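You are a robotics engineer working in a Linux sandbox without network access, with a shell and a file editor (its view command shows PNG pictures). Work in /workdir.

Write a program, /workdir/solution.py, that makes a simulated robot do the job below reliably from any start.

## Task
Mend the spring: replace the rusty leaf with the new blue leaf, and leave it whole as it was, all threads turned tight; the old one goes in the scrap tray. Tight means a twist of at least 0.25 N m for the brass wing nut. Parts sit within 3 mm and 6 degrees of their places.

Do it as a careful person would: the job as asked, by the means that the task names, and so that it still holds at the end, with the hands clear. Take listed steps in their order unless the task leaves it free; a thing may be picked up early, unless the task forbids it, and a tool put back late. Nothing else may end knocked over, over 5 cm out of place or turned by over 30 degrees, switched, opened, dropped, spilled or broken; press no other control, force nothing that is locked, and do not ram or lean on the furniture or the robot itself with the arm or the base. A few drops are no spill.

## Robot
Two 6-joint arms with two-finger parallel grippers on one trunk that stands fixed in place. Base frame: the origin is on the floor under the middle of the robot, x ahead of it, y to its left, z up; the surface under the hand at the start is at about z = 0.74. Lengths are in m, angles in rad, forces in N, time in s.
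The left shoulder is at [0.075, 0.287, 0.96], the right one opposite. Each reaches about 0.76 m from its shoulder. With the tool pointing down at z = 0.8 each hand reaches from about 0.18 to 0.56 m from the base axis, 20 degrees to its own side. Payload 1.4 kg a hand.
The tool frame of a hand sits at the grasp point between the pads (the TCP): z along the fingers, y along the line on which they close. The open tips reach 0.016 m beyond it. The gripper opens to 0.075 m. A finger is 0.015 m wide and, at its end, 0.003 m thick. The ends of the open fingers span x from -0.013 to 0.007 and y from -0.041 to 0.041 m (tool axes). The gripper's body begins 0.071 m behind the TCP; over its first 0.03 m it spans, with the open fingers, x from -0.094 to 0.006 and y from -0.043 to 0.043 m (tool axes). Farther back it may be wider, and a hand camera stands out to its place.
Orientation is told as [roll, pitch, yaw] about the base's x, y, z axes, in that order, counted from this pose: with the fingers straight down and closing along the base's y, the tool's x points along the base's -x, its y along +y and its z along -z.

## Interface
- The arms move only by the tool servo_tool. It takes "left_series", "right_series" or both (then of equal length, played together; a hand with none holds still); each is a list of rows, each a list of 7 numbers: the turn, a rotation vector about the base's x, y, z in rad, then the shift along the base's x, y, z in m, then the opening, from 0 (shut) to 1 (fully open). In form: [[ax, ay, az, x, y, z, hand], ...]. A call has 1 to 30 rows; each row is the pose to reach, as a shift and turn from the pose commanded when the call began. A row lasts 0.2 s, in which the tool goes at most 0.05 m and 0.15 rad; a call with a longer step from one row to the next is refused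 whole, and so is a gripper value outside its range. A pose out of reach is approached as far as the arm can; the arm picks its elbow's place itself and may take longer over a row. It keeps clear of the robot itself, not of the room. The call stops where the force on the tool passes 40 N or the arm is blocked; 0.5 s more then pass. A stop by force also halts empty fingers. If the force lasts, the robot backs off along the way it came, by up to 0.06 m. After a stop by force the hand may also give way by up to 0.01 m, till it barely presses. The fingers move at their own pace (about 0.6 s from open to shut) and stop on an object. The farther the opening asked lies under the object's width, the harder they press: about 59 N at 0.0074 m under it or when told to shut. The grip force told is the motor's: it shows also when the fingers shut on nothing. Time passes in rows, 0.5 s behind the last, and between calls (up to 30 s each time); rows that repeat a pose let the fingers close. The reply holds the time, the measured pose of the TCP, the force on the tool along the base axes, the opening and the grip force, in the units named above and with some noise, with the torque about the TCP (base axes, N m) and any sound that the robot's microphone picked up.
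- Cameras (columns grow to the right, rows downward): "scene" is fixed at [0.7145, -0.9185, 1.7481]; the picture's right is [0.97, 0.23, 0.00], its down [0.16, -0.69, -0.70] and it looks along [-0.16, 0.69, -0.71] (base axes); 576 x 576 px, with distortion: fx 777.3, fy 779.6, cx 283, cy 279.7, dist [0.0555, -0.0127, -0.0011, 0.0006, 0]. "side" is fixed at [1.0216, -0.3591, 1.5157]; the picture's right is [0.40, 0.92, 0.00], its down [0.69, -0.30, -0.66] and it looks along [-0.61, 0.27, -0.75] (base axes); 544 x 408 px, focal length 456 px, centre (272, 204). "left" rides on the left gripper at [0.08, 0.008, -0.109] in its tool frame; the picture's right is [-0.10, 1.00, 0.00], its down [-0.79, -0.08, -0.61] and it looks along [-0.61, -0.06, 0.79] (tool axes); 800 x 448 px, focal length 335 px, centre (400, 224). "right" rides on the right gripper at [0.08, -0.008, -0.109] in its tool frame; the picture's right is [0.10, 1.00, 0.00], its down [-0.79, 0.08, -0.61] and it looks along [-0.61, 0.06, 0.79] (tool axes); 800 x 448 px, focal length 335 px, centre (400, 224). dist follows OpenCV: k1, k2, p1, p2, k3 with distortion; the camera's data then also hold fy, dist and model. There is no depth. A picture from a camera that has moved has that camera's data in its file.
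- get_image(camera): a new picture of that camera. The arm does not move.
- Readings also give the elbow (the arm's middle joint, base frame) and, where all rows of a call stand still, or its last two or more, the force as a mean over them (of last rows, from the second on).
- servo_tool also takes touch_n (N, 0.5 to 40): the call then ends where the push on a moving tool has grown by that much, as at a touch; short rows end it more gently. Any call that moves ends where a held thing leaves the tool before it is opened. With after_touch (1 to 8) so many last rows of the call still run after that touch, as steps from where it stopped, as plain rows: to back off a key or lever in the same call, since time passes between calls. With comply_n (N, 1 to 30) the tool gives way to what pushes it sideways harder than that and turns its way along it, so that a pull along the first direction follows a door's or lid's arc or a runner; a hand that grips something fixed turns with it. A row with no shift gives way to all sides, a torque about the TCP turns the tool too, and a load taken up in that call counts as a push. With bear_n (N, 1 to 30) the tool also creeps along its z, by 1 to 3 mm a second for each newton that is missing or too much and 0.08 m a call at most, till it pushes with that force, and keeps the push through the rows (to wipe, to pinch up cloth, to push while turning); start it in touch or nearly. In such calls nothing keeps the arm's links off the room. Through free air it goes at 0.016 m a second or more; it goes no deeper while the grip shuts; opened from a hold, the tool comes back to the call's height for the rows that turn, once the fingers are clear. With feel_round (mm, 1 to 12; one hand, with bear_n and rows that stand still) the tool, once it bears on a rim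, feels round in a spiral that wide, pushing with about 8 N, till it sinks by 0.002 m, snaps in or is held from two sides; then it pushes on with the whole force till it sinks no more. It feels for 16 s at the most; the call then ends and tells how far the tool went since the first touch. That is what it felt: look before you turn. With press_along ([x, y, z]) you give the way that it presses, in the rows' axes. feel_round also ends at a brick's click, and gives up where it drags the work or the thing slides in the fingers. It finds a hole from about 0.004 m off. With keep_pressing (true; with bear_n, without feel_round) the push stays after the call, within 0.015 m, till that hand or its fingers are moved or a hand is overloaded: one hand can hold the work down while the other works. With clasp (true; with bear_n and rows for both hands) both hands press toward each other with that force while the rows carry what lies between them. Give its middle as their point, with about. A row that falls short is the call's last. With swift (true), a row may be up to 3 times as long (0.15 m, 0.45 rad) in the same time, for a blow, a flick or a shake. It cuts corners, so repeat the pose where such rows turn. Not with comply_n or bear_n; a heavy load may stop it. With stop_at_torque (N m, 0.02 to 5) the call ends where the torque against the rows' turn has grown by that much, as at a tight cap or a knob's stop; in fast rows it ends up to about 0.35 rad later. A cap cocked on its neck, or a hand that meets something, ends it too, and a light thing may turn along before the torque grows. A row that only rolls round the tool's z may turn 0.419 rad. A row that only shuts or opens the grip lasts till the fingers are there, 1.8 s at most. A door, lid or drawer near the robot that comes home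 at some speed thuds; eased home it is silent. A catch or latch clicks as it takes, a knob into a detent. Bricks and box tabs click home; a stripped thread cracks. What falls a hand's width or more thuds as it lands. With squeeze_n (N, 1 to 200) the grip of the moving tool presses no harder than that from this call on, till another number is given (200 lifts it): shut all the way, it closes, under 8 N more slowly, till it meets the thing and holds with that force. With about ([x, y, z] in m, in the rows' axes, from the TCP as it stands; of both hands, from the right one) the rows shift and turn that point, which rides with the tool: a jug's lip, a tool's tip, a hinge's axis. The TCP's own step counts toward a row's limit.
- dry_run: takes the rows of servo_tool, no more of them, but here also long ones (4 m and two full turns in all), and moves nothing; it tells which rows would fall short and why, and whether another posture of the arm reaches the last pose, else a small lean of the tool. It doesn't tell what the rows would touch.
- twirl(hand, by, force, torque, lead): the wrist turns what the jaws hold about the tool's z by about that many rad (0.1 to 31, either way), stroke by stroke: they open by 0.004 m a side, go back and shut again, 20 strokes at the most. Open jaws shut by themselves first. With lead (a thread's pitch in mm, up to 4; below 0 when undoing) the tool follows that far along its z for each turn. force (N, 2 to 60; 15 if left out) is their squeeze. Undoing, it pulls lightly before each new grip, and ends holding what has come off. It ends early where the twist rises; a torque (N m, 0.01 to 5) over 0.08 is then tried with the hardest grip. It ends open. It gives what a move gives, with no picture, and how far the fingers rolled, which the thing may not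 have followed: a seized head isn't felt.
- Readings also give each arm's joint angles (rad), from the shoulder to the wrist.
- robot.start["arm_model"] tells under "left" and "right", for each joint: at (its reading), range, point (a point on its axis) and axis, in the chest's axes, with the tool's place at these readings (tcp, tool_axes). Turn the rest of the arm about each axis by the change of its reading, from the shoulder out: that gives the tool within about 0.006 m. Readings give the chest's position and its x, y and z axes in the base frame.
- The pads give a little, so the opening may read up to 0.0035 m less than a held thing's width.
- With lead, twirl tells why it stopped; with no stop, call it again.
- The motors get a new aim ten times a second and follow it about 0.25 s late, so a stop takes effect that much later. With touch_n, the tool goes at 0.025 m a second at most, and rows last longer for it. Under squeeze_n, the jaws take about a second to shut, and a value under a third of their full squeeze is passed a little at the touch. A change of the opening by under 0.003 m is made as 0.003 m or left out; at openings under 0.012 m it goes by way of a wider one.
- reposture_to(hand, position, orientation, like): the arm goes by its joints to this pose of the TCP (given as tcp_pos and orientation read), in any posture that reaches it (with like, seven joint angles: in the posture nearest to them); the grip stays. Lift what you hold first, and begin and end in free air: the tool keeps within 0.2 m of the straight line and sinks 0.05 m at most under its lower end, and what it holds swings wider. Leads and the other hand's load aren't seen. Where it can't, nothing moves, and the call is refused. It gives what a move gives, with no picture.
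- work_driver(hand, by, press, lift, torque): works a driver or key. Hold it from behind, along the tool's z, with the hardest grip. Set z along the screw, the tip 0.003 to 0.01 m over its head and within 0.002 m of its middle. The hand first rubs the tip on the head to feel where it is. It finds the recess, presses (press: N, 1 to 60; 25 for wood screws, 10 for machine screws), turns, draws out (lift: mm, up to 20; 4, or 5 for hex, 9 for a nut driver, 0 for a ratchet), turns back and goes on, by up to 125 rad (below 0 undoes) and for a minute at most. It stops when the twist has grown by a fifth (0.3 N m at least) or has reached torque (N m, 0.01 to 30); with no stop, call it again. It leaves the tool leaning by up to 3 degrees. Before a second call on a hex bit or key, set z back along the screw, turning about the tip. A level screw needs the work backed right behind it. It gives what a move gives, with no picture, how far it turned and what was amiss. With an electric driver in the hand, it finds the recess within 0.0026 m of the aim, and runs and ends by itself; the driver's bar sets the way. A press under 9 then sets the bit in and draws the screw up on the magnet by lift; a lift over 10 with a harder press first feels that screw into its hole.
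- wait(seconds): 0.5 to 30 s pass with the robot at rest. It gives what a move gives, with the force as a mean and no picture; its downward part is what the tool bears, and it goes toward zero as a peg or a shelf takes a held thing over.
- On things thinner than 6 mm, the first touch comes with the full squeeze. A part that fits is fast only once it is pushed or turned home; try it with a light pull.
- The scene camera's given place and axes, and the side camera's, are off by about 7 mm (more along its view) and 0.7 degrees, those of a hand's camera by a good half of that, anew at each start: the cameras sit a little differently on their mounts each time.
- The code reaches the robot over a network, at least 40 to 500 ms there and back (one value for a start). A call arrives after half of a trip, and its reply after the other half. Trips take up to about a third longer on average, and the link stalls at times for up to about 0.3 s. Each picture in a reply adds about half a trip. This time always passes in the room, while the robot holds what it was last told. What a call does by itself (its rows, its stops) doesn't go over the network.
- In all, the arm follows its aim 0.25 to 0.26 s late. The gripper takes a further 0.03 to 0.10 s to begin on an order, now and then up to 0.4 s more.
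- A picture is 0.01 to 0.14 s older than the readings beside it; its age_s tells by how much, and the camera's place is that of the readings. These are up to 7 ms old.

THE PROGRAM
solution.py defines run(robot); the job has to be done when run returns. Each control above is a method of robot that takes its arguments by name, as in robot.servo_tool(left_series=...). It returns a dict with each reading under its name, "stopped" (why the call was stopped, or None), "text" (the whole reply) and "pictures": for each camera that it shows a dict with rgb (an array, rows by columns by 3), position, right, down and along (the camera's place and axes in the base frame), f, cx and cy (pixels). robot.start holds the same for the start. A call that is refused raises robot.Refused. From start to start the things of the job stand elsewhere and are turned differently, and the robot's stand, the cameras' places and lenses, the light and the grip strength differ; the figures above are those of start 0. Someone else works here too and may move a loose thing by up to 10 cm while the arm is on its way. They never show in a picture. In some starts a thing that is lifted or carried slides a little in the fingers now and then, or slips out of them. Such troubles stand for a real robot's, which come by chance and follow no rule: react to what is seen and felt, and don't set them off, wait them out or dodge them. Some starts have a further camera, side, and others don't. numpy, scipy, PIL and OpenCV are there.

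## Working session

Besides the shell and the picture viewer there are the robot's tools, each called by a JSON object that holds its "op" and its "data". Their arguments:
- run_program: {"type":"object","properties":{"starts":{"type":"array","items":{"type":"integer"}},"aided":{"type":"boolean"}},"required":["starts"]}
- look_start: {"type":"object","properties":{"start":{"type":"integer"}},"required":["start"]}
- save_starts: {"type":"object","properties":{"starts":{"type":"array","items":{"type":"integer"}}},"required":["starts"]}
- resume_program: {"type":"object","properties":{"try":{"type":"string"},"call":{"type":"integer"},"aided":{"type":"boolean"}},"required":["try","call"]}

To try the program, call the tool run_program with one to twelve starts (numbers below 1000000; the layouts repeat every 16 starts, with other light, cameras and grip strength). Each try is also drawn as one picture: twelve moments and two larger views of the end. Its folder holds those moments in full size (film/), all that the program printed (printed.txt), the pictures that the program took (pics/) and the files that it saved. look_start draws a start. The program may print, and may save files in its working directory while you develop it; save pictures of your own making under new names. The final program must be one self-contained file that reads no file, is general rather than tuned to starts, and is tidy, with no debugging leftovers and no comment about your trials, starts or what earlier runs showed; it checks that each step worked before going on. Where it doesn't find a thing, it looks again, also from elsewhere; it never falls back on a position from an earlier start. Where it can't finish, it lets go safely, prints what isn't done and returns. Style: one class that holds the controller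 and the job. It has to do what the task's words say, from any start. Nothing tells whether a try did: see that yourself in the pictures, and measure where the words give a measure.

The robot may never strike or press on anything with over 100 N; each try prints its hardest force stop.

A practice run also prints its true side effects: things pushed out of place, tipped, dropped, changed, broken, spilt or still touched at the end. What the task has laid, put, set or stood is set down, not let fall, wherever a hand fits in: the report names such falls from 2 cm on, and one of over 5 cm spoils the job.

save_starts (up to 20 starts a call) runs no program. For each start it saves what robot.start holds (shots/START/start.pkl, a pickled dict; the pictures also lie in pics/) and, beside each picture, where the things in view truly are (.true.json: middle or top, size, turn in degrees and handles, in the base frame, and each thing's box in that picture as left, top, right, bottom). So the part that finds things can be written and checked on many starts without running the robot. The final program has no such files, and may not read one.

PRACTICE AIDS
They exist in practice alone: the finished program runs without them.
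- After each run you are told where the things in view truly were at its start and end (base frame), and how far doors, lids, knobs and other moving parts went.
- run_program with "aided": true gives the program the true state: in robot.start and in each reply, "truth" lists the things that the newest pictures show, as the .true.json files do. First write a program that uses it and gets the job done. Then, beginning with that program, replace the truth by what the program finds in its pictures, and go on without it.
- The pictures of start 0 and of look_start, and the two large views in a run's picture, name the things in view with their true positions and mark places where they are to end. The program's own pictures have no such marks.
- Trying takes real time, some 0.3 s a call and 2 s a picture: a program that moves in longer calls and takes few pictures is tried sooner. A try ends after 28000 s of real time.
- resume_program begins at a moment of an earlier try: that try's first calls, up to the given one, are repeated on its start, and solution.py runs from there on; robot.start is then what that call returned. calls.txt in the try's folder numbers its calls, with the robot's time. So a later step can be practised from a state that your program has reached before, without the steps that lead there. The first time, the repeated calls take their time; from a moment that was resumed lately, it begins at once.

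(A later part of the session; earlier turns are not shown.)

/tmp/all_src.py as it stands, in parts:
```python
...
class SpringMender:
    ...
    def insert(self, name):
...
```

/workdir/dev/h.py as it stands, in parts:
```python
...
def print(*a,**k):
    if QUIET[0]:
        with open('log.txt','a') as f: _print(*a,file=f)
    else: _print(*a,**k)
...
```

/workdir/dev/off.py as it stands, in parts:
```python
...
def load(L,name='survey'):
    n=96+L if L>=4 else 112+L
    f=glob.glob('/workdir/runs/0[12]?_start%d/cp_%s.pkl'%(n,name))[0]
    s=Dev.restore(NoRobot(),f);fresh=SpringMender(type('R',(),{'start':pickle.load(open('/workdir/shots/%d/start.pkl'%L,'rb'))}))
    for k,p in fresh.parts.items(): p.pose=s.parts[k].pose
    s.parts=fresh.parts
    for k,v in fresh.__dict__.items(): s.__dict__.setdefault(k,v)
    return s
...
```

```bash
cd /workdir && cat src/d_ctl.py | tail -n +351
```

```text
        return result.agreement * result.score

    def measure_lying(self, view, name, reach):
        """Measure a part that lies within about this reach of its pose: flat, or else propped up on something."""
        part = self.parts[name]
        floor = TRAY_FLOOR if self.in_tray(name) else part.floor
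        given, flat = part.pose, level(*part.pose[:2, 3], floor, heading(part.pose))[0] @ part.rest
        best = (0.0, flat)
        for pose, height, tilt, worth in ((flat, 0.3, 0.2, 1), (flat, 3, 1.5, 0.87), (given, 7, 8, 0.75), (None, 3, 8, 0.75)):
            if best[0] < 0.58:
                part.pose = part.pose if pose is None else pose
                covariance = spread((reach / 2, reach / 2, height), (tilt, tilt, 2 + reach / 4))
                match = self.measure(view, name, turned_spread(covariance, part.rest), 0.45 / worth)
                best = max(best, (worth * match, part.pose), key=lambda each: each[0])
        match, part.pose = best
        if self.daring:
            # Where its true tilt has led nowhere, the part is handled as if it lay flat.
            part.pose[:3, :3] = (turn("z", heading(part.pose)) @ part.rest)[:3, :3]
        return match

    def measure_fitted(self, view, name):
        """Measure a part that is on the spring, where it can't sit lower than its home. Tells whether it is there."""
        part = self.parts[name]
        likely = nudge(part.home, np.clip(gap(part.home, part.pose), *part.freedom))
        for covariance in part.play:
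            part.pose = likely
            if self.measure(view, name, covariance) and part.pose[2, 3] > part.home[2, 3] - 5:
                return True
        return False

    def in_tray(self, name):
        part, tray = self.parts[name], self.parts["tray"]
        if part is tray or part.pose is None or tray.pose is None:
            return False
        return (np.abs(carry(inv(tray.pose) @ part.pose, part.shape.corners)[:, :2]) < (156, 51)).all()

    def measure_held(self, hand):
        """Look how the held part sits between the fingers, where it may have slid or tipped."""
        arm, view = self.arms[hand], self.look(hand)
        part = self.parts[arm.held]
        view.maps[HOLE] = 1   # up in the air a hole need not look dark
        # A picture tells little about distance, so the part is taken to slide across the line of sight.
        for covariance in (spread((2, 0.7, 0.4), (1, 2, 1)), spread((7, 0.7, 2), (1.5, 12, 2))):
            part.pose = arm.grasped
            if self.measure(view, arm.held, turned_spread(covariance, turn("y", 36) @ arm.grasped)):
                if not near(part.pose, arm.grasped, 3, 4):
                    arm.grasped = part.pose
                return view
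        raise RuntimeError(f"the {arm.held} is not where it was in the hand")

    def find_loose(self, views, name, middle, radius, floor=0.0):
        """Search round the middle for a part, on the table or on the spring's top. Tells whether it was found."""
        part, card = self.parts[name], np.float32(ndimage.binary_erosion(self.card(), iterations=4, border_value=1))

        def barred(x, y):
            return np.abs(y) > LEAF_HALF_WIDTH + 5 if floor else pick(card, (np.dstack([y, x]) - AXES[0][0]) / CELL)

        def locate(view, lie, middle, radius):
            vars(part).update(lie, pose=None, floor=floor)
            others, body = self.bodies(view), (part.shape, shift(z=floor) @ part.rest)
            covers = [others.pop(each) for each in ("gripper", "trunk") if each in others]
            return spot(view, {name: body}, middle, radius, covers, others.values(), barred)

        before = dict(vars(part))
        found = [(*locate(view, part.lies[0], middle, radius), view) for view in views]
        for place, score, view in sorted(found, key=lambda each: -each[1]):
            matches = [(0.0, before)]
            for lie in part.lies if score > 0.25 else ():
                part.pose = locate(view, lie, place[:2, 3], 25)[0] @ lie["rest"]
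                match = self.measure_lying(view, name, 24 if name == "tray" else 12)
                matches.append((match * (1.1 if lie["rest"] is before["rest"] else 1), dict(vars(part))))
            match, state = max(matches, key=lambda each: each[0])
            vars(part).update(state)
            if match:
                return True
        return False

    def upright(self, name):
        return self.parts[name].rest[2, 2] > 0.9

    def survey_views(self):
        """Pictures of the whole table: from above the spring, to either side, and then from all cameras."""
        self.park("right")
        views = []
        for pose in (grip((-70, -20, 210), heading(self.base), 10),
                     self.robot_frame() @ grip((290, 270, 990), -75, -15),
                     self.robot_frame() @ grip((270, 380, 990), 100, -15)):
            self.travel("left", pose)
            views.append(self.look("left"))
        self.park("left")
        return views + [self.look(camera) for camera in self.robot.start["pictures"]]

    def take_post(self, tools, costs):
        """Bring a hand to the one of these poses that costs least to look from. Tells which hand, if any."""
        field = overhead(self.obstacles())
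        costs = costs + np.array([self.effort(field, hand, tools, 60) + self.arms[hand].parked for hand in HANDS])
        which, best = np.unravel_index(costs.argmin(), costs.shape)
        if np.isinf(costs.min()):
            return None
        self.park(HANDS[1 - which])
        self.arms[HANDS[which]].opening = 60.0
        self.travel(HANDS[which], tools[best])
        return HANDS[which]

    def overlook(self, x, y, *bearings, slant=0):
        """Pictures of a place on the table from above, if possible at this slant and facing one of the bearings."""
        yaws, leans = np.array(list(product(range(0, 360, 15), (-10, 0, 15, 30, 45)))).T
        tools = np.array([grip((x, y, 0), yaw, lean) @ shift(z=-190) for yaw, lean in zip(yaws, leans)])
        facing = np.cos(np.radians(np.subtract.outer(yaws, bearings))).max(1)
        view = clearance(self.obstacles(), tools, np.linspace((80, 0, -109), (12, 0, 145), 24))
        hand = self.take_post(tools, np.abs(leans - slant) / 15 - 3 * facing - view.clip(-4) / 4)
        return [self.look(hand)] if hand else []

    def forget(self, name):
        part = self.parts[name]
        if part.pose is not None:
            vars(part).update(part.lies[0], last_seen=part.pose, pose=None, fitted=False)

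    def find_on_spring(self, view, name):
        """Look whether a part sits in its place or lies loose on top of the spring."""
        part, leaves = self.parts[name], [each for key, each in self.parts.items() if "leaf" in key and each.fitted]
        part.pose = part.last_seen
        part.fitted = self.measure_fitted(view, name)
        if not part.fitted:
            part.pose = None
        top = max([76.0, *(leaf.home[2, 3] for leaf in leaves)])
        return part.fitted or self.find_loose([view], name, (0, 0), 130, top)

    def find(self, name):
        """Make sure that the place of a part is known: look where it was last, and then all over the table."""
        part = self.parts[name]
        searches = [*(partial(self.overlook, *part.last_seen[:2, 3], bearing) for bearing in (90, 210, 330)),
                    self.survey_views, *(partial(self.overlook, x, y, -y) for y in (-90, 90) for x in (-330, -110, 110, 330))]
        while part.pose is None:
            require(searches, f"the {name} is nowhere to be seen")
            views = searches.pop(0)()
            if views and (part.home is None or not self.find_on_spring(views[0], name)):
                self.find_loose(views, name, (0, -50), 430)
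            if part.pose is not None and "leaf" in name and not part.fitted and not part.floor:
                # Only from its side does a leaf show for sure which way up it lies.
                middle, yaw = part.pose[:2, 3], heading(part.pose)
                self.find_loose(self.overlook(*middle, yaw - 90, yaw + 90, slant=30), name, middle, 25)

    # ------------------------------------------------------------ planning

    def table(self):
        """For each cell of the plan, whether it is known to be table top: bare, or under a known thing."""
        wood, shown = (ndimage.uniform_filter(votes, 3) for votes in self.votes)
        top = (wood > 0.45 * shown) & (shown > 0.2)
        for name, part in self.parts.items():
            if part.pose is not None and all(arm.held != name for arm in self.arms.values()):
                cells = (carry(part.pose, part.shape.corners)[:, 1::-1] - AXES[0][0]) / CELL
                hull = cv2.convexHull(cells.round().astype(np.int32))
                top |= ndimage.binary_dilation(cv2.fillConvexPoly(np.zeros(top.shape), hull, 1), iterations=3)
        regions = ndimage.label(ndimage.binary_opening(ndimage.binary_closing(top, iterations=2), iterations=3))[0]
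        return ndimage.binary_fill_holes(regions == regions[len(regions) // 2, len(regions) // 2])

    def card(self):
        """The cells behind the spring where no table top shows: there the instruction card stands, leaning back."""
        return ~self.table() & (AXES[1] >= 48)

    def obstacles(self, without=None, spots=False):
        """The field of distances to all but one part, and if asked to the spots kept for the others."""
        field = np.full([len(axis) for axis in AXES], AMPLE, np.float32)
        card = self.card()
        card = (ndimage.distance_transform_edt(~card) - ndimage.distance_transform_edt(card)) * CELL
        for k in np.flatnonzero(AXES[2] < 280):
            back = int(0.45 * k)
            field[:, back:, k] = np.minimum(card[:, :card.shape[1] - back], AMPLE)
        stamp(field, TRUNK, self.robot_frame())
        for name, part in self.parts.items():
            for pose in (part.pose, part.spot if spots else None):
                if pose is not None and name != without:
                    stamp(field, part.shape, pose)
        return field

    def effort(self, field, hand, tools, opening, way_out=None):
        """What each tool pose costs in strain and crowding, coming from above; infinite where it can't be had."""
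        arm, robot, points = self.arms[hand], inv(self.robot_frame()), hand_points(hand, opening)
        ends = [tools] if way_out is None else [tools, way_out @ tools]
        cost = np.max([strain(arm, robot @ shift(z=35) @ tools, 1 + self.daring),
                       *(strain(arm, robot @ end, self.daring) for end in ends)], 0)
        for pose in arm.setbacks:
            apart = (tools - pose)[:, :3] * [(100, 100, 100, 1), (100, 100, 100, 1), (100, 100, 100, 0.3)]
            cost += 5 * np.exp(-(apart ** 2).sum((1, 2)) / 50 ** 2)
        body = points[points[:, 2] < -60]
        able = np.isfinite(cost)
        cost[able] += np.where((tools[able, 2, :3] @ body.T).min(1) + tools[able, 2, 3] > 6, 0, np.inf)
        for end in ends:
            able = np.isfinite(cost)
            cost[able] += crowding(clearance(field, end[able], points), 2 - 2 * self.daring, 16) / len(ends)
        return cost

    def ways(self, name, few, many, grips=None):
        """For each hand and grip: the effort of carrying the part between the best of few poses and each of many."""
        part, field = self.parts[name], overhead(self.obstacles(name))

        def effort(hand, pinched, poses):
            on_spring = poses[:, 2, 3].min() > 60
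            cost = np.full(len(poses), np.inf if on_spring and hand not in part.fitters else 0.0)
            if not on_spring:
                cost += crowding(clearance(field, shift(z=10) @ poses, part.shape.points), 5, 10)
            able = np.isfinite(cost)
            cost[able] = self.effort(field, hand, poses[able] @ pinched, part.opening,
                                     part.way_out if on_spring else None)
            return cost

        for hand, (cost, pinched) in grips or [(hand, each) for hand in HANDS for each in part.grips]:
            cost += 0 if grips else effort(hand, pinched, few).min()
            if np.isfinite(cost) and len(many):
                yield hand, pinched, cost + effort(hand, pinched, many)

    def onward(self, name, poses, goals):
        """The least effort of carrying the part from each of the poses to one of the goals."""
        return np.min([np.full(len(poses), np.inf), *(costs for _, _, costs in self.ways(name, goals, poses))], 0)

    def choose(self, name, goals, costs=0.0, start=None):
        """The hand, the grip and the goal for carrying the part with the least effort, if it can be done."""
        grips = [(hand, (0.0, inv(self.parts[name].pose))) for hand, arm in self.arms.items() if arm.held == name]
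        start = self.place_of(name) if start is None else start
        plans = [((costs + efforts).min(), hand, pinched, goals[(costs + efforts).argmin()])
                 for hand, pinched, efforts in self.ways(name, start[None], goals, grips)]
        cost, *plan = min(plans, key=lambda each: each[0], default=(np.inf,))
        return plan if np.isfinite(cost) else None

    def resting(self, name, poses):
        """What it costs to leave the part at each pose, so near the table's edge."""
        margins = np.float32(ndimage.distance_transform_edt(self.table()) * CELL)[..., None]
        return crowding(clearance(margins, poses, self.parts[name].shape.corners), 12, 40)

    def clear_spots(self, name, rest):
        """The places where there is room for the part to rest so, and their costs."""
        part = self.parts[name]
        x, y, yaw = np.meshgrid(np.arange(-420, 421, 14), np.arange(-252, 253, 12), np.arange(0, 360, 15))
        spots = level(x, y, 0, yaw) @ rest
        costs = norm(spots[:, :2, 3] - self.place_of(name)[:2, 3], axis=1) / 120 + self.resting(name, spots)
        spots, costs = spots[np.isfinite(costs)], costs[np.isfinite(costs)]
        costs += crowding(clearance(overhead(self.obstacles(name, True)), spots, part.shape.points), 12, AMPLE)
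        return spots[np.isfinite(costs)], costs[np.isfinite(costs)]

    def free_spots(self, name, dead_end=100):
        """Places on the table to lay the part, and their costs: those from which it gets on easily cost less."""
        spots, costs = self.clear_spots(name, self.parts[name].rest)
        return spots, costs + np.minimum(self.onward(name, spots, self.destinations(name)), dead_end)

    def destinations(self, name):
        """The poses at which a part may end; one that has fallen over first goes to where it can be righted."""
        part = self.parts[name]
        if name == "rusty leaf":
            x, y, yaw = np.meshgrid((-14, 0, 14), (-10, 0, 10), (-4, 0, 4, 176, 180, 184))
            return self.parts["tray"].pose @ level(x, y, TRAY_FLOOR, yaw) @ part.rest
        if not self.upright(name):
            spots, costs = self.clear_spots(name, tipped_nut(NUT_RIGHTS_ITSELF) if name == "nut" else part.rest)
            if name != "nut":
                costs += np.min([efforts for _, _, efforts in self.turnings(name, spots)], 0)
            return spots[costs < costs.min() + 3]
        if name == "nut":
            return level(0, 0, NUT_MIDWAY, self.strokes.high + np.array([0, 180]))
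        return part.home @ level(0, 0, 0, (0, 180) if "leaf" in name else 0)

    def turnings(self, name, poses):
        """Ways to turn a leaf end over end where it lies on its back: the hand, its grips, and the effort at each pose.

        The hand lifts one end till the leaf hangs, tilts to swing it past the plumb line, and comes down in an arc.
        """
        part, field = self.parts[name], overhead(self.obstacles(name))
        handle = part.shape.corners[:, 0].max() - 24
        length, angles = 2 * handle + 24, np.radians(np.arange(0, 91, 10))
        places = np.c_[handle * (1 - 2 * np.sin(angles)), 0 * angles, 2.3 + (length + 12) * np.cos(angles)]
        places = np.vstack([(handle, 0, 2.3), places[0], places])
        for hand, yaw, end in product(HANDS, (0, 180), (1, -1)):
            leans = np.interp(range(len(places)), (0, 1, 2, 4, 9), (15, 25, 70, 70, 30) if end > 0 else (30, 70, 25, 25, 15))
            way = inv(part.rest) @ turn("z", yaw) @ [pinch(place * (end, 1, 1), 0, lean) for place, lean in zip(places, leans)]
            yield hand, way, np.max([self.effort(field, hand, poses @ way[k], part.opening) for k in (0, 1, 2, 6, -1)], 0)

    def plan_turn(self, name):
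        hand, way, effort = min(self.turnings(name, self.parts[name].pose[None]), key=lambda each: each[2][0])
        return (hand, way[0], way[1:]) if np.isfinite(effort[0]) and not self.parts[name].floor else None

    def plan_strokes(self):
        """Choose the hand, its lean and the half turn over which it works the nut."""
        nut, field, yaws, plans = self.parts["nut"], overhead(self.obstacles("nut")), np.arange(-270, 271, 5), []
        for hand in HANDS:
            for lean in (10, 15, 20, 25):
                tools = level(0, 0, NUT_MIDWAY, yaws) @ pinch(NUT_HUB, 0, lean)
                costs = self.effort(field, hand, tools, nut.opening, shift(z=20))
                worst = ndimage.maximum_filter1d(costs, 37, mode="constant", cval=np.inf)
                plans.append((worst.min() + abs(lean - 15) / 10, hand, lean, yaws[worst.argmin()]))
        cost, hand, lean, middle = min(plans)
        require(np.isfinite(cost), "there is no room to turn the nut")
        self.strokes = SimpleNamespace(hand=hand, grip=pinch(NUT_HUB, 0, lean), low=middle - 90, high=middle + 90)
        nut.fitters, nut.lies[0]["grips"][:] = [hand], [(0.0, pinch(NUT_HUB, yaw, lean)) for yaw in (0, 180)]

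    def drag_grips(self, name, field):
        """Cost, hand and grip for each way to pinch a lying part; the hand tilts away from what stands close by."""
        part, tilts = self.parts[name], np.array([0, -5, 5, -9, 9, -13, 13])
        opening = part.width + DRAG_PLAY
        heights = np.maximum(3 + 3.5 * self.daring, opening / 2 * np.abs(np.sin(np.radians(tilts))))
        for hand, (point, yaw), lean in product(HANDS, part.handles, (-15, 0, 15, 30, 40)):
            grips = inv(part.rest) @ [pinch((*point, height), yaw, lean, tilt) for tilt, height in zip(tilts, heights)]
            costs = self.effort(field, hand, part.pose @ grips, opening) + np.abs(tilts) / 3
            if np.isfinite(costs.min()):
                yield costs.min() + abs(lean) / 30 + norm(point) / 50, hand, grips[costs.argmin()]

    def plan_drag(self, name):
        """The hand, the grip and the way for sliding a part toward where it can be picked up."""
        part, field = self.parts[name], self.obstacles(name)
        x, y, yaw = np.meshgrid(*[np.arange(-200, 201, 10)] * 2, np.arange(-90, 91, 5), indexing="ij")
        poses = level(x + part.pose[0, 3], y + part.pose[1, 3], 0, yaw + heading(part.pose)) @ part.rest
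        start = len(poses) // 2
        # The part rides over the base plate, so only what stands higher than that is in its way.
        room = clearance(field[..., 3:9].min(2, keepdims=True), poses, part.shape.points)
        steps = 0.5 + crowding(room, min(2, room[start] - 1), 14)
        table_edge = AXES[1][self.table().any(0).argmax()] + 5
        steps[(poses[:, 1, :3] @ part.shape.corners.T).min(1) + poses[:, 1, 3] < table_edge] = np.inf
        field, ends = overhead(field), np.full(len(poses), np.inf)
        some = np.flatnonzero(np.isfinite(steps) & ((x % 20 == 0) & (y % 20 == 0) & (yaw % 10 == 0)).ravel())
        ends[some] = crowding(clearance(field, poses[some], part.shape.points), 12, AMPLE)
        ends[some] += self.resting(name, poses[some])
        some = np.flatnonzero(np.isfinite(ends))
        ends[some] += self.onward(name, poses[some], self.destinations(name))
        to_go = np.minimum(ends, flood(ends.reshape(x.shape), steps.reshape(x.shape)).ravel() + 10)
        plans = []
        for cost, hand, pinched in sorted(self.drag_grips(name, field), key=lambda each: each[0])[:16]:
            costs = np.where(np.isfinite(to_go), steps, np.inf)
            tools = shift(z=DRAG_LIFT) @ poses[np.isfinite(costs)] @ pinched
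            costs[np.isfinite(costs)] += self.effort(field, hand, tools, part.width + DRAG_PLAY)
            sums = flood(np.where((x == 0) & (y == 0) & (yaw == 0), 0, np.inf), 0.15 * costs.reshape(x.shape))
            totals = cost / 3 + sums.ravel() + to_go
            if totals.min() < totals[start]:
                way = trace_back(sums, np.unravel_index(totals.argmin(), x.shape))
                plans.append((totals.min(), hand, pinched, poses[np.ravel_multi_index(way.T, x.shape)]))
        return min(plans, key=lambda plan: plan[0], default=[None])[1:]
```

```bash
cd /workdir && cat src/e_job.py
```

```text
    # ------------------------------------------------------------ handling

    def sight(self, hand, name, reach):
        """Measure a part that is not in a hand, and search round its place if it has been moved."""
        view, part = self.look(hand), self.parts[name]
        if part.fitted:
            seen = self.measure_fitted(view, name)
        else:
            before = part.pose
            seen = self.measure_lying(view, name, reach) and near(before, part.pose, reach + 2, 90)
            seen = seen or self.find_loose([view], name, before[:2, 3], 140, part.floor)
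        if not seen:
            self.forget(name)
        require(seen, f"the {name} is not where it was")

    def give_up(self, name):
        """Where there is no way to take a part, it is looked for anew at the next try."""
        self.forget(name)
        require(False, f"no hand can get at the {name}")

    def grasp(self, name, plan, opening=None):
        """Take hold of a part. plan() gives the hand, the grip and its purpose, and is asked again if the part moved."""
        part = self.parts[name]
        for _ in range(5):
            self.find(name)
            hand, pinched, purpose = plan() or self.give_up(name)
            arm, planned = self.arms[hand], part.pose
            self.park(*(other for other in HANDS if other != hand))
            arm.opening = arm.let_go = opening or part.opening
            self.travel(hand, shift(z=24 if part.fitted else 70) @ part.pose @ pinched, 4.0 if part.fitted else 12.0)
            self.sight(hand, name, 30)
            if not part.fitted and near(part.pose, planned, 10, 8):
                self.move(hand, shift(z=24) @ part.pose @ pinched, tolerance=4.0)
                self.sight(hand, name, 6)
            if near(part.pose, planned, 10, 25 if name == "nut" else 8):
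                break
        else:
            require(False, f"the {name} doesn't stay in its place")
        if opening:
            self.move(hand, shift(z=20) @ part.pose @ pinched, tolerance=(1.5, 1.5, 3))
        self.move(hand, part.pose @ pinched, tolerance=(2, 2, 1.2), stride=8.0)
        self.set_opening(hand, 0)
        # The jaws centre the part between them; along their faces it stays as it lay.
        part.pose = nudge(inv(pinched), gap(inv(pinched), inv(self.tool(hand)) @ part.pose) * (1, 0, 1, 0, 1, 0))
        arm.held, arm.grasped = name, part.pose
        if not self.holding(hand):
            self.take_readings(self.robot.wait(seconds=1.0))
        require(self.holding(hand), f"the {name} is not well between the fingers")
        return hand, purpose

    def holding(self, hand):
        arm = self.arms[hand]
        return abs(arm.width - self.parts[arm.held].width) < 2.5

    def release(self, hand):
        """Stop pushing, and open the fingers."""
        arm = self.arms[hand]
        part = self.parts[arm.held]
        part.pose, arm.held, arm.load = self.place_of(arm.held), None, 0.0
        self.drive(hand, self.tool(hand))
        self.set_opening(hand, arm.let_go)

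    def rise(self, hand, height=35.0):
        self.move(hand, shift(z=height) @ self.tool(hand), stride=10.0)

    def aim_held(self, hand, pose):
        """The tool's pose that puts the held part at this pose."""
        return pose @ inv(self.parts[self.arms[hand].held].pose)

    def lift_out(self, hand):
        """Draw the held part out of the spring, or lift it off the table."""
        arm, start = self.arms[hand], self.tool(hand)
        part = self.parts[arm.held]
        arm.load = part.weight
        if part.fitted and "leaf" in arm.held and self.bite > 3:
            self.press(hand, shift(z=22) @ start)
            if -self.reply[hand + "_force"][2] > part.weight + 5.5:
                arm.load, self.bite = 0.0, self.bite - 1.3
                self.press(hand, start)
                raise RuntimeError("the fingers have caught the leaf below too")
        self.move(hand, (part.way_out if part.fitted else shift(z=35)) @ start, stride=5.0)
        part.fitted, part.floor = False, 0.0

    def creep(self, hand, goal, along, step, aside=(0, 0), sway=0.0):
        """Inch the held part along a line to the goal. Tells whether it got there.

        After each step the hand steers back to the line, or sways round it, and where the part sticks it
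        pushes a little harder.
        """
        arm, aim = self.arms[hand], self.aim_held(hand, goal)
        across, sag, behind = np.array([(1, 0, 0), np.cross(along, (1, 0, 0))]), arm.sag, 0.0
        left = wanted = gap(self.tool(hand), aim)[:3] @ along
        for k in range(30):
            if left < 1 or behind > 9 + 2 * step:
                break
            wanted = max(min(left - step, wanted), 0)
            offset = aside + sway * k * np.array([np.cos(2.4 * k), np.sin(2.4 * k)])
            self.press(hand, shift(*(offset @ across - wanted * along)) @ aim)
            self.take_up(hand)
            left = gap(self.tool(hand), aim)[:3] @ along
            behind += left - wanted
        arm.sag, arm.lead = sag, np.clip(arm.lead + arm.sag - sag, -JOINT_FRICTION, JOINT_FRICTION)
        return left < 1

    def seek(self, hand, mouth, along, depth):
        """Bring the held part to where it meets a hole or the bolt, and feel it in by this depth."""
        arm, part = self.arms[hand], self.parts[self.arms[hand].held]
        for aside in (AIMS[0], AIMS[0], *AIMS, *2.2 * AIMS[1:3]):
            self.move(hand, self.aim_held(hand, shift(*-5 * along) @ mouth), tolerance=2.5, stride=6.0)
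            self.measure_held(hand)
            in_hand = part.pose
            self.creep(hand, shift(*-0.5 * along) @ mouth, along, 4, aside)
            sunk = self.creep(hand, shift(*(depth + 2) * along) @ mouth, along, 1.5, aside, 0.13)
            self.press(hand, self.tool(hand))
            camera, place = self.measure_held(hand).pose, self.place_of(arm.held)
            off, ray = gap(mouth, place)[:3], gap(camera, place)[:3]
            if sunk and off @ along > depth and norm(np.cross(off, along)) < 4:
                part.pose, part.fitted = in_hand, True
                return
            if abs(off @ along) < depth:
                # The touch tells how far the part is from the camera.
                place = shift(*-ray * np.clip(off @ along, -2, 2) / (ray @ along)) @ place
                arm.grasped = part.pose = inv(self.tool(hand)) @ place
        require(False, f"the {arm.held} doesn't go in")

    def set_down(self, hand, goal):
        """Lower the held part till the support bears it, let go, and see that it stays."""
        arm, name = self.arms[hand], self.arms[hand].held
        self.creep(hand, shift(z=3) @ goal, DOWN, 6, sway=0.1)
        require(self.place_of(name)[2, 3] < goal[2, 3] + 16, f"the {name} doesn't come down")
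        arm.load = 0.0
        self.press(hand, self.aim_held(hand, shift(z=-2) @ goal))
        self.release(hand)
        self.rise(hand)
        self.sight(hand, name, 10)

    def lay(self, hand, goal):
        self.travel(hand, self.aim_held(hand, shift(z=25) @ goal))
        self.measure_held(hand)
        self.set_down(hand, goal)

    def drag(self, name):
        part = self.parts[name]
        if part.fitted or part.floor:
            self.give_up(name)
        hand, way = self.grasp(name, partial(self.plan_drag, name), part.width + DRAG_PLAY)
        arm = self.arms[hand]
        arm.load = part.weight * 125 / (125 + norm(part.pose[:3, 3]))
        self.move(hand, *(self.aim_held(hand, shift(z=DRAG_LIFT) @ pose) for pose in way), stride=8.0)
        self.set_down(hand, way[-1])

    def turn_over(self, name):
        """Turn a leaf that lies on its back, in a grip so light that it swivels between the fingers."""
        hand, way = self.grasp(name, partial(self.plan_turn, name))
        arm, place = self.arms[hand], self.place_of(name)
        place = level(*place[:2, 3], 0, heading(place))[0] @ self.parts[name].rest
        try:
            self.play(hand, [arm.command], squeeze_n=2.4 * self.parts[name].weight)
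            self.move(hand, *place @ way, stride=12.0, tolerance=4.0)
        finally:
            self.play(hand, [arm.command], squeeze_n=200)
        self.release(hand)
        self.parts[name].pose = place
        self.forget(name)
        self.rise(hand)

    def free(self, name):
        """Slide a leaf out from under what keeps it from being lifted."""
        for _ in range(6):
            self.find(name)
            if self.choose(name, self.destinations(name)) or self.choose(name, *self.free_spots(name, np.inf)):
                return
            self.drag(name)
        require(False, f"the {name} can't be got free")

    def plan_pick(self, name, goals, costs=0.0):
        """As choose. The fingers reach only part way down a leaf that is on the spring, and deeper on a loose one."""
        part, plan = self.parts[name], self.choose(name, goals, costs)
        if plan and "leaf" in name and self.upright(name):
            plan[1] = shift(z=LEAF_BITE - (self.bite if part.fitted else min(9, part.rest[2, 3] - 2.5))) @ plan[1]
        return plan

    def plan_aside(self, name):
        spot = self.parts[name].spot
        return (spot is not None and self.plan_pick(name, spot[None])) or self.plan_pick(name, *self.free_spots(name))

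    def put_aside(self, name):
        hand, goal = self.grasp(name, partial(self.plan_aside, name))
        self.lift_out(hand)
        self.lay(hand, goal)
        self.parts[name].spot = None

    def lay_aside(self, hand):
        """Find a place for the part in the hand, and lay it there."""
        name = self.arms[hand].held
        plan = self.plan_aside(name)
        require(plan, f"there is no room for the {name}")
        self.travel(hand, self.aim_held(hand, shift(z=30) @ plan[2]))
        self.set_down(hand, plan[2])
        self.parts[name].spot = None

    def fetch(self, name):
        """Pick a part up with a grip that gets it to its destination, by way of other places if need be."""
        for _ in range(8):
            self.find(name)
            ready = self.upright(name) or name == "rusty leaf"
            if not ready and "leaf" in name and self.plan_turn(name):
                self.turn_over(name)
            elif self.choose(name, self.destinations(name)):
                hand, goal = self.grasp(name, lambda: self.plan_pick(name, self.destinations(name)))
                self.lift_out(hand)
                if self.upright(name) or name == "rusty leaf":
                    return hand, goal
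                self.lay(hand, goal)
            elif self.choose(name, *self.free_spots(name, np.inf)):
                self.put_aside(name)
            else:
                self.drag(name)
        require(False, f"the {name} can't be brought to its place")

    # ------------------------------------------------------------ the nut

    def on_nut(self, yaw, height):
        return shift(z=height) @ turn("z", yaw) @ self.strokes.grip

    def sweep(self, start, end, height):
        """Tool poses that turn the nut from one yaw to another and follow its thread."""
        yaws = np.linspace(start, end, int(abs(end - start) / 7) + 2)[1:]
        return [self.on_nut(yaw, height + (yaw - start) / 360 * NUT_PITCH) for yaw in yaws]

    def grip_nut(self, begin, sense):
        """Grip the nut's hub across its wings, as near to the yaw begin as they allow. Gives the yaw and the height."""
        nut = self.parts["nut"]

        def plan():
            yaw = begin + sense * max((sense * (heading(nut.pose) - begin) + 25) % 180 - 25, 0)
            return self.strokes.hand, inv(nut.pose) @ self.on_nut(yaw, nut.pose[2, 3]), yaw

        return self.grasp("nut", plan)[1], self.place_of("nut")[2, 3]

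    def unscrew(self):
        hand, nut = self.strokes.hand, self.parts["nut"]
        for _ in range(24):
            self.find("nut")
            if not nut.fitted:
                self.take_off("nut")
                return
            yaw, height = self.grip_nut(self.strokes.low, 1)
            self.press(hand, *self.sweep(yaw, self.strokes.high, height + 1), stride=30.0)
            if height > 97:
                self.press(hand, self.on_nut(self.strokes.high, height + 25))
                if self.place_of("nut")[2, 3] > height + 12:
                    nut.fitted = False
                    self.measure_held(hand)
                    self.lay_aside(hand)
                    return
                self.press(hand, self.on_nut(self.strokes.high, height))
            self.release(hand)
            nut.pose[2, 3] = height + NUT_PITCH / 2
        require(False, "the nut doesn't come off")

    def twist(self, hand):
        """The torque with which the resting hand turns the nut clockwise."""
        self.take_readings(self.robot.wait(seconds=0.5))
        return self.reply[hand + "_moment"][2]

    def screw_on(self):
        hand, nut, low = self.strokes.hand, self.parts["nut"], self.strokes.low
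        for _ in range(30):
            self.find("nut")
            if nut.fitted:
                yaw, height = self.grip_nut(self.strokes.high, -1)
            else:
                self.fetch("nut")
                goal = level(0, 0, BOLT_TOP, heading(self.on_nut(self.strokes.high, 0) @ nut.pose))[0]
                self.travel(hand, self.aim_held(hand, shift(z=20) @ goal))
                self.seek(hand, goal, DOWN, 3.2)
                yaw, height = self.strokes.high, NUT_MIDWAY
            stop = self.drive(hand, *self.sweep(yaw, low, height - 1), stop_at_torque=0.35)
            require(self.holding(hand), "the nut has slipped out")
            tight = stop and self.tighten(hand)
            self.release(hand)
            nut.pose[2, 3] = max(height - NUT_PITCH / 2, 92)
            if tight:
                self.rise(hand)
                self.sight(hand, "nut", 0)
                if nut.pose[2, 3] < NUT_MIDWAY:
                    return
                self.unscrew()
        require(False, "the nut doesn't get tight")

    def tighten(self, hand):
        """Turn the seated nut on in small steps. Tells whether it got tight before the stroke ran out."""
        low, height = self.strokes.low, self.place_of("nut")[2, 3]
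        reached, twist = low + (heading(self.tool(hand) @ inv(self.strokes.grip)) - low + 90) % 360 - 90, 0
        for yaw in np.arange(reached - 4, low - 16, -4):
            self.press(hand, self.on_nut(yaw, height - 1))
            twist = self.twist(hand)
            if twist > NUT_TIGHT:
                break
        return twist > 0.7 * NUT_TIGHT

    # ------------------------------------------------------------ the job

    def survey(self):
        pictures = self.robot.start["pictures"]
        for hand in HANDS:
            self.calibrate_mount(hand, pictures[hand])
        require(self.find_stand(pictures), "the spring is nowhere to be seen")
        for hand in HANDS:
            self.look(hand, pictures[hand])
        views = self.survey_views()
        require(views[0].sure, "the spring is not where it seemed to be")
        for name in ("blue leaf", "tray"):
            self.find_loose(views, name, (0, -50), 430)
            self.find(name)

    def make_room(self):
        """Get the blue leaf to where it can be lifted, and keep a spot for each part that comes off."""
        self.free("blue leaf")
        self.plan_strokes()
        for name in ("rusty leaf", "short leaf", "nut", "left pin", "right pin"):
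            if name != "rusty leaf" or not self.choose(name, self.destinations(name)):
                self.parts[name].spot = (self.choose(name, *self.free_spots(name)) or [None])[-1]

    def take_off(self, name):
        self.find(name)
        if self.parts[name].fitted or self.parts[name].floor:
            self.put_aside(name)

    def scrap(self, may_wait=False):
        """Take the rusty leaf to the tray. While the table is too crowded for that, it may wait off the spring."""
        name, tray = "rusty leaf", self.parts["tray"]
        self.find("tray")
        self.find(name)
        if not self.in_tray(name) and not self.choose(name, self.destinations(name)):
            self.take_off(name)
        if self.in_tray(name) or (may_wait and not self.choose(name, self.destinations(name))):
            return
        hand, goal = self.fetch(name)
        inside = inv(tray.pose) @ goal
        self.travel(hand, self.aim_held(hand, shift(z=45) @ goal))
        view = self.measure_held(hand)
        if not (self.measure_lying(view, "tray", 10) or self.find_loose([view], "tray", tray.pose[:2, 3], 140)):
            self.lay_aside(hand)
            self.forget("tray")
            require(False, "the tray is not where it was")
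        self.move(hand, self.aim_held(hand, shift(z=35) @ tray.pose @ inside))
        self.set_down(hand, tray.pose @ inside)
        require(self.in_tray(name), "the rusty leaf is not in the tray")

    def stack(self, name):
        hand, goal = self.fetch(name)
        part, mouth = self.parts[name], shift(z=BOLT_TOP + LEAF_THICKNESS - goal[2, 3]) @ goal
        # Over the bolt the leaf hides the spring from the camera, so the hand first looks from beside it.
        self.travel(hand, self.aim_held(hand, shift(y=-55, z=15) @ mouth))
        self.measure_held(hand)
        self.seek(hand, mouth, DOWN, 5)
        self.set_down(hand, goal)
        require(near(part.pose, goal, 4, 3), f"the {name} doesn't sit in its place")

    def push_home(self, hand):
        """Push a pin that is in the near hole on through the far one, at other angles if it misses that."""
        name = self.arms[hand].held
        home = self.parts[name].home
        for pitch, yaw in (*2 * AIMS, AIMS[0]):
            goal = shift(home[0, 3], -20, PIN_HOLE_Z) @ turn("x", pitch) @ turn("z", yaw) @ shift(y=PIN_HOME_Y + 20)
            self.creep(hand, shift(y=-12) @ goal, INWARD, 7)
            self.creep(hand, goal, INWARD, 3, sway=0.13)
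            self.press(hand, self.aim_held(hand, goal), push=8 * INWARD)
            if self.place_of(name)[1, 3] > PIN_HOME_Y - 2.5:
                break
            self.press(hand, self.aim_held(hand, shift(y=-16) @ goal))
        self.press(hand, self.aim_held(hand, home), push=3 * INWARD)
        self.release(hand)
        self.rise(hand)

    def inspect_pin(self, name):
        """Look at a pin from along the spring, where it shows how far it is in."""
        yaws, leans = np.array(list(product(range(-60, 241, 15), (0, 12, 25, 35)))).T
        tools = np.array([shift(self.parts[name].home[0, 3], -30, 145) @ turn("z", yaw)
                          @ grip((-25 - 1.7 * lean, 0, 0), 0, lean) for yaw, lean in zip(yaws, leans)])
        hand = self.take_post(tools, 8 * np.sin(np.radians(yaws)) ** 2 + leans / 30)
        require(hand, f"no camera can get a view of the {name}")
        self.sight(hand, name, 0)

    def insert(self, name):
        part = self.parts[name]
        mouth = shift(part.home[0, 3], PIN_MOUTH_Y, PIN_HOLE_Z)
        for _ in range(3):
            self.find(name)
            if part.fitted:
                hand = self.grasp(name, partial(self.choose, name, part.home[None], start=part.home))[0]
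            else:
                hand = self.fetch(name)[0]
                self.travel(hand, self.aim_held(hand, shift(y=-14) @ mouth))
                self.seek(hand, mouth, INWARD, 7)
            self.push_home(hand)
            self.inspect_pin(name)
            if near(part.pose, part.home, 1.8, 4.5):
                return
        require(near(part.pose, part.home, 2.8, 45), f"the {name} is not home")

    def steps(self):
        return [("look the bench over", self.survey),
                ("make room", self.make_room),
                ("take out the left pin", partial(self.take_off, "left pin")),
                ("take out the right pin", partial(self.take_off, "right pin")),
                ("take off the nut", self.unscrew),
                ("take off the short leaf", partial(self.take_off, "short leaf")),
                ("take off the rusty leaf", partial(self.scrap, may_wait=True)),
                ("put on the blue leaf", partial(self.stack, "blue leaf")),
                ("put on the short leaf", partial(self.stack, "short leaf")),
                ("screw the nut tight", self.screw_on),
                ("put in the left pin", partial(self.insert, "left pin")),
                ("put in the right pin", partial(self.insert, "right pin")),
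                ("put the rusty leaf in the tray", self.scrap),
                ("move the hands clear", partial(self.park, *HANDS))]

    def recover(self):
        """After a trouble, note where the hands were, to shun that next time, and leave them empty and clear."""
        self.take_readings(self.robot.wait(seconds=1.0))
        for hand, arm in self.arms.items():
            name = arm.held
            arm.setbacks.append(self.tool(hand))
            if name and self.holding(hand) and not self.parts[name].fitted:
                self.parts[name].spot = None
                self.rise(hand, 15)
                self.lay_aside(hand)
            elif name:
                self.release(hand)
                self.forget(name)
            if not arm.parked and self.sightings and self.tool(hand)[2, 3] < 150:
                self.drive(hand, shift(z=35) @ self.tool(hand), stride=10.0)

    def let_go(self):
        """Lower whatever is still in a hand onto what lies below it, and open."""
        for hand, arm in self.arms.items():
            if arm.held:
                name, place = arm.held, self.place_of(arm.held)
                self.attempt(partial(self.creep, hand, shift(z=-place[2, 3]) @ place, DOWN, 8))
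                self.release(hand)
                self.forget(name)
                self.rise(hand)

    def attempt(self, action):
        try:
            action()
        except Exception as trouble:
            print("Trouble:", trouble)
            return False
        return True

    def mend(self):
        """Do the steps in their order, and try each a few times."""
        steps, troubles = self.steps(), 0
        while steps and troubles < 12:
            self.daring = min(troubles // 2, 1)
            if self.attempt(steps[0][1]):
                steps, troubles = steps[1:], 0
                for arm in self.arms.values():
                    arm.setbacks.clear()
            else:
                troubles += 1
                if not any(self.attempt(self.recover) for _ in range(2)):
                    self.attempt(self.let_go)
        if steps:
            self.attempt(partial(self.park, *HANDS))
            print("Not done:", "; ".join(title for title, _ in steps))
        else:
            print("The spring is mended.")


def run(robot):
    SpringMender(robot).mend()
```

```bash
cd /workdir && cat dev/lg.sh dev/sq.sh; sh dev/lg.sh 052_start607 485 506 170 | grep -v fit | head -50
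```

```text
# lg.sh RUN FROM TO : log between two calls, compact
awk -v a=$2 -v b=$3 '/^  #/{n=substr($1,2)+0} /^    fit [0-9]/{n=substr($2,1,3)+0; if(length($2)>9&&substr($2,4,1)!="_")n=substr($2,1,4)+0} n>=a&&n<=b' /workdir/runs/$1/log.txt | grep "^  #\|^    fit\|^    meas\|^Trouble\|^===\|^  plan" | sed 's/^ *//;s/_left//;s/  */ /g;s/score /s/;s/agree /a/;s/ [0-9.]*s$//;s/ t[0-9]* / /;s/ M \[[^]]*\]//;s/\([0-9]\)\.\([] ]\)/\1\2/g;s/ | [-0-9. ]*\] F/] F/' | cut -c1-${4:-130}
sh dev/lg.sh $1 $2 $3 ${4:-110} | grep -v "^fit\|^meas.* 0.00 (" | awk 'BEGIN{p=""} /^#[0-9]* [lr] ->/{k=$4$5; if(k==p && $0!~/stopped/){next}; p=k} {print}'
#485 l -> (0 -1 114) off [0.4 0.5 0.2] F [ 6 -0 0] w 61.6 
#486 open left 0 -> 19.8 f 50
#487 l -> (-0 2 112) off [-0.1 0.2 0.5] F [3 1 1] w 19.4 stopped in row 26 (left hand): the torque grew by the amount asked; the commanded pose is now the measured one 
#488 l -> (-1 2 112) off [0.1 -0.0 0.7] F [ 3 -0 1] w 19.6 
#490 l -> (-1 2 112) off [-0.5 0.6 0.4] F [-4 -3 0] w 19.6 
#492 l -> (-1 2 112) off [-0.5 0.4 0.2] F [-6 -3 -0] w 19.8 
#494 l -> (-0 2 112) off [-0.7 0.9 0.3] F [-5 -2 -0] w 19.8 
#496 l -> (-0 2 112) off [-0.6 -0.3 0.0] F [-6 -3 0] w 19.8 
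#498 l -> (-0 2 112) off [-0.9 0.4 0.0] F [-6 -2 0] w 19.8 
#500 l -> (-0 2 112) off [-1.1 -0.0 -0.1] F [-5 -3 0] w 19.8 
#502 l -> (-1 2 112) off [0.5 0.3 0.1] F [-1 -1 1] w 19.8 
#503 open left 62 -> 62.0 f 0
#504 l -> (-1 2 147) off [-0.1 0.9 -0.3] F [ 1 1 -0] w 62.0 
meas nut 0.69 (0.1 -0.2 91.5 | 0.3 0.6 -51.1) 
=== step 10 put in the left pin
#506 l -> (-355 90 263) off [-0.5 1.2 1.8] F [2 2 2] w 62.0 
```

```bash
cd /workdir && sh dev/lg.sh 052_start607 506 645 150 | grep -v "   fit" | awk 'NR%2==0 || /meas/' | head -120
```

```text
#507 r -> (19 -205 89) off [0.2 0.1 -0.4] F [ 1 -0 0] w 29.8 
fit 508_right left pin n 120 s0.95 a0.64 [-1.2 1.1 0.0 | 0.14 0.06 0.16]
meas left pin 0.61 (19.5 -203.5 7.0 | 0.1 0.1 -89.9) 
#509 r -> (20 -204 43) off [-0.3 1.3 0.1] F [0 0 2] w 29.8 
fit 510_right left pin n 133 s0.96 a0.91 [-0.3 3.0 0.1 | 0.23 -0.03 -0.49]
meas left pin 0.87 (22.5 -203.2 7.1 | 0.2 -0.0 -90.3) 
#511 r -> (23 -203 19) off [-0.4 1.4 3.2] F [ 0 -2 5] w 29.8 
#513 r -> (23 -203 19) off [-0.4 1.4 3.0] F [-2 -1 8] w 29.8 
#515 r -> (23 -203 19) off [-0.2 1.4 2.8] F [-3 0 11] w 29.8 
#517 r -> (23 -203 19) off [-0.2 1.3 2.7] F [-4 1 12] w 29.8 
#519 r -> (23 -203 19) off [-0.2 0.9 2.6] F [-4 -0 14] w 29.8 
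#521 open right 0 -> 13.2 f 50
#523 r -> (-108 -105 99) off [0.7 -2.0 -6.6] F [1 0 2] w 13.2 
#525 r -> (-108 -96 99) off [-0.2 -2.1 -4.6] F [-0 0 -2] w 13.2 
#527 r -> (-108 -96 99) off [0.5 0.2 -1.1] F [-0 0 -3] w 13.2 
fit 528_right left pin n 85 s0.92 a0.82 [-0.4 -0.0 -0.3 | 0.71 -0.02 -0.37]
meas left pin 0.76 (-108.5 -96.7 81.5 | 1.0 -0.0 -0.1) in hand (7.6 0.4 12.4 | 150.6 0.2 -89.7)
#529 r -> (-108 -92 99) off [-0.1 -1.0 -2.2] F [-1 -4 1] w 13.2 
#531 r -> (-108 -90 99) off [-0.4 -0.1 0.3] F [ 1 -4 -0] w 13.2 
#533 r -> (-108 -88 99) off [-0.1 -0.0 -0.5] F [ 0 -2 -2] w 13.2 
#535 r -> (-108 -86 99) off [0.4 -0.5 -1.5] F [-0 -3 -0] w 13.2 
#537 r -> (-108 -83 98) off [0.6 -0.7 -0.6] F [ 0 -6 1] w 13.2 
#539 r -> (-107 -82 99) off [-0.6 -1.3 -0.3] F [-0 1 0] w 13.2 
#541 r -> (-107 -82 100) off [0.4 -1.4 -1.5] F [-2 -0 -0] w 13.2 
#543 r -> (-109 -82 100) off [0.5 -2.0 -2.0] F [ 1 -2 0] w 13.2 
fit 545_right stand n 1461 s0.83 a0.61 [-0.8 -0.1 -0.5 | -0.15 -0.06 0.11]
meas left pin 0.72 (-109.2 -84.2 83.6 | 0.7 0.1 0.1) in hand (7.5 0.1 12.5 | 151.5 0.1 -89.8)
#547 r -> (-108 -93 98) off [0.7 -1.7 -2.9] F [-0 -1 -3] w 13.2 
fit 549_right stand n 1421 s0.83 a0.63 [-0.2 0.1 0.8 | -0.01 -0.07 -0.02]
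meas left pin 0.73 (-109.0 -94.4 85.3 | -0.8 -0.2 0.3) in hand (8.8 0.3 10.7 | 150.3 0.1 -90.0)
#551 r -> (-108 -87 98) off [0.5 0.1 -0.9] F [-0 -2 0] w 13.2 
#553 r -> (-108 -84 98) off [-0.2 -0.9 -0.9] F [ 1 -3 -1] w 13.2 
#555 r -> (-108 -82 98) off [0.2 -1.1 -0.0] F [-0 -3 -0] w 13.2 
#557 r -> (-108 -82 97) off [-0.0 -1.4 -0.5] F [ 1 -5 -0] w 13.2 
#559 r -> (-107 -82 98) off [0.7 -0.6 -0.5] F [-1 1 0] w 13.2 
#561 r -> (-107 -81 99) off [0.7 -1.2 -1.9] F [-1 -1 -2] w 13.2 
#563 r -> (-107 -82 97) off [0.1 -0.0 -0.1] F [ 0 -3 0] w 13.2 
fit 564_right left pin n 75 s0.91 a0.69 [-0.0 0.1 -0.2 | -0.19 0.07 -0.07]
meas left pin 0.63 (-108.6 -85.0 84.9 | 0.4 -0.1 -0.2) in hand (8.7 -0.0 10.7 | 151.3 0.0 -89.7)
#565 r -> (-108 -92 97) off [0.2 -0.1 -3.0] F [-1 6 -2] w 13.2 
fit 567_right stand n 1418 s0.83 a0.62 [-0.2 -0.7 1.3 | -0.32 -0.12 -0.16]
meas left pin 0.74 (-108.4 -94.9 84.0 | -2.2 -0.7 0.4) in hand (9.3 0.3 8.4 | 149.0 0.6 -90.3)
#569 r -> (-108 -87 96) off [0.1 -0.9 -0.1] F [-0 -4 -0] w 13.2 
#571 r -> (-108 -85 97) off [0.1 -0.9 -0.5] F [-1 -3 0] w 13.2 
#573 r -> (-108 -83 97) off [0.5 -0.9 -1.0] F [ 0 -3 -1] w 13.2 
#575 r -> (-108 -82 96) off [0.4 -0.3 0.1] F [-1 -1 0] w 13.2 
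#577 r -> (-107 -80 96) off [-0.5 -1.1 -0.3] F [-1 2 -1] w 13.2 
#579 r -> (-107 -80 98) off [-0.1 -1.5 -1.7] F [ 0 -3 -1] w 13.2 
#581 r -> (-109 -80 97) off [0.1 -1.5 -1.6] F [-0 -3 -2] w 13.2 
fit 583_right stand n 1464 s0.83 a0.58 [1.2 0.8 -1.6 | 0.62 0.52 0.61]
meas left pin 0.72 (-109.4 -85.7 85.4 | -2.7 0.0 -0.4) in hand (9.2 0.3 8.4 | 147.0 0.3 -90.1)
fit 585_right stand n 1446 s0.83 a0.57 [1.0 -0.9 -0.8 | 0.10 0.35 0.74]
meas left pin 0.67 (-108.1 -96.4 83.2 | 1.3 -0.5 -0.4) in hand (10.2 0.2 6.6 | 148.7 0.4 -90.2)
#587 r -> (-106 -86 95) off [0.3 0.2 -0.7] F [-0 -4 1] w 13.2 
#589 r -> (-106 -82 96) off [0.1 -0.6 -0.0] F [ 1 -5 -1] w 13.2 
#591 r -> (-107 -80 96) off [0.2 -1.1 -0.5] F [ 1 -5 0] w 13.2 
#593 r -> (-107 -79 95) off [0.0 0.6 0.5] F [-1 -1 0] w 13.2 
#595 r -> (-107 -78 95) off [-0.2 0.1 -0.1] F [-0 -2 0] w 13.2 
fit 596_right left pin n 75 s0.88 a0.77 [0.0 0.1 -0.0 | -0.34 -0.40 -0.07]
meas left pin 0.68 (-108.3 -83.0 85.0 | -2.3 -0.4 0.0) in hand (10.2 0.1 6.5 | 146.6 0.7 -90.2)
#597 r -> (-108 -71 95) off [0.2 -0.7 -0.1] F [ 1 -3 -1] w 13.2 
#599 r -> (-108 -57 95) off [-1.3 -0.4 -0.8] F [ 1 -8 0] w 13.2 
#601 r -> (-108 -48 95) off [0.3 0.2 -0.1] F [-0 -4 0] w 13.2 
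#603 r -> (-108 -41 95) off [0.1 -0.7 0.1] F [-0 -5 0] w 13.2 
#605 r -> (-108 -36 95) off [0.3 -2.8 0.4] F [ 2 -5 1] w 13.2 
#607 r -> (-107 -36 96) off [0.2 -2.7 0.3] F [ 0 -2 2] w 13.2 
#609 r -> (-108 -36 96) off [0.7 -2.6 -0.5] F [-1 -1 5] w 13.2 
#611 r -> (-108 -36 95) off [1.1 -1.3 1.1] F [ -0 -10 -2] w 13.2 
#613 r -> (-107 -38 96) off [-0.8 -0.8 -0.6] F [-1 1 -2] w 13.2 
#615 r -> (-108 -39 131) off [0.3 1.2 -0.7] F [ 0 -0 -2] w 31.2 
#617 l -> (-133 -30 145) off [1.5 -0.8 1.5] F [1 0 1] w 58.8 
fit 618 left pin n 127 s0.92 a0.95 [1.8 -2.0 0.6 | -0.96 -0.30 0.76]
meas left pin 0.88 (-106.2 -45.3 83.1 | 0.8 -0.3 0.8) 
#619 l -> (-356 90 262) off [-1.2 0.5 1.6] F [1 2 1] w 58.8 
fit 621_right stand n 1536 s0.83 a0.48 [-0.8 -0.3 0.5 | 0.16 -0.04 0.02]
meas left pin 0.74 (-107.6 -45.6 82.4 | 2.5 1.4 0.9) 
#623 open right 0 -> 13.2 f 49
#625 r -> (-108 -39 96) off [-0.2 -1.6 0.1] F [ 2 -5 1] w 13.0 
#627 r -> (-108 -39 96) off [0.7 -1.1 0.5] F [-0 2 3] w 13.0 
#629 r -> (-107 -39 97) off [0.7 -1.3 -0.5] F [-0 1 2] w 13.0 
#631 r -> (-108 -39 97) off [1.1 -1.2 -0.8] F [ 0 -8 1] w 13.0 
#633 r -> (-109 -39 96) off [0.6 -1.2 0.2] F [0 0 4] w 13.0 
#635 r -> (-108 -39 95) off [0.6 -1.2 1.0] F [-0 -1 4] w 13.0 
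#637 r -> (-108 -39 95) off [1.2 -0.7 1.4] F [-1 6 -0] w 13.0 
#639 open right 31 -> 31.0 f 0
#641 r -> (154 -433 263) off [-0.3 0.5 -0.0] F [2 1 0] w 31.0 
fit 643 stand n 1033 s0.84 a0.67 [-0.9 0.5 -1.1 | -0.08 -0.91 0.04]
meas left pin 0.88 (-106.5 -41.7 83.1 | 1.8 -1.7 0.7) 
#644 l -> (-356 90 261) off [-1.6 1.4 0.7] F [2 1 1] w 58.8 
```

```bash
cd /workdir && cat > /tmp/tw.py <<'E'
import pickle,sys,glob,numpy as np
sys.path.insert(0,'/workdir/dev')
import h
for d in sys.argv[1:]:
    log=pickle.load(open(d+'/log.pkl','rb'))[0]
    out=[]
    for n,name,k,r in log:
        if name=='wait' and k['seconds']==0.5:
            hand='left' if r['left_grasp_force']>20 else 'right'
            out.append('%d:%.0f/%.2f'%(n,np.degrees(r[hand+'_orientation'][2]),r[hand+'_moment'][2]))
    print(d[-3:],' '.join(out))
E
python3 /tmp/tw.py runs/052_start6*; cat runs/052_start607/printed.txt | head; sed -n 484,492p runs/052_start607/calls.txt | cut -c1-200
```

```text
600 415:29/0.34 417:25/0.43 419:21/0.41 421:17/0.46 423:14/0.48 425:10/0.54 427:6/0.65
601 464:32/0.36 466:28/0.38 468:24/0.39 470:20/0.42 472:17/0.46 474:13/0.59 476:10/0.68
602 537:22/0.34 539:19/0.40 541:14/0.36 543:10/0.30 545:7/0.44 547:4/0.55 549:0/0.62
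603 412:46/0.33 414:43/0.38 416:39/0.45 418:36/0.47 420:32/0.47 422:28/0.54 424:25/0.65
604 400:24/0.36 402:20/0.38 404:16/0.46 406:12/0.52 408:9/0.53 410:5/0.56 412:2/0.68
605 480:18/0.33 482:14/0.49 484:10/0.52 486:7/0.57 488:3/0.67
606 504:23/0.35 506:19/0.41 508:15/0.29 510:12/0.44 512:8/0.49 514:5/0.62
607 489:-105/0.40 491:-109/0.40 493:-114/0.36 495:-117/0.31 497:-121/0.47 499:-124/0.57 501:-128/0.66
608 482:20/0.36 484:16/0.45 486:12/0.50 488:8/0.53 490:4/0.52 492:-0/0.45 494:-4/0.59 496:-7/0.66
609 415:45/0.31 417:41/0.38 419:37/0.39 421:33/0.37 423:29/0.39 425:26/0.47 427:23/0.61
610 426:35/0.34 428:31/0.37 430:28/0.41 432:24/0.48 434:20/0.49 436:16/0.49 438:12/0.60 440:9/0.68
614 479:24/0.35 481:20/0.40 483:16/0.43 485:13/0.49 487:9/0.51 489:5/0.56 491:2/0.67
0:#13 1:#13 2:#31 3:#47 4:#184 5:#201 6:#243 7:#282 8:#346 9:#505 10:#643 11:#800 12:#800 13:#801 t=1775 real=1417
484 1181.6 s get_image
485 1184.5 s servo_tool
486 1185.9 s servo_tool
487 1194.2 s servo_tool
488 1196.0 s servo_tool
489 1197.3 s wait
490 1199.0 s servo_tool
491 1200.3 s wait
492 1202.1 s servo_tool
```

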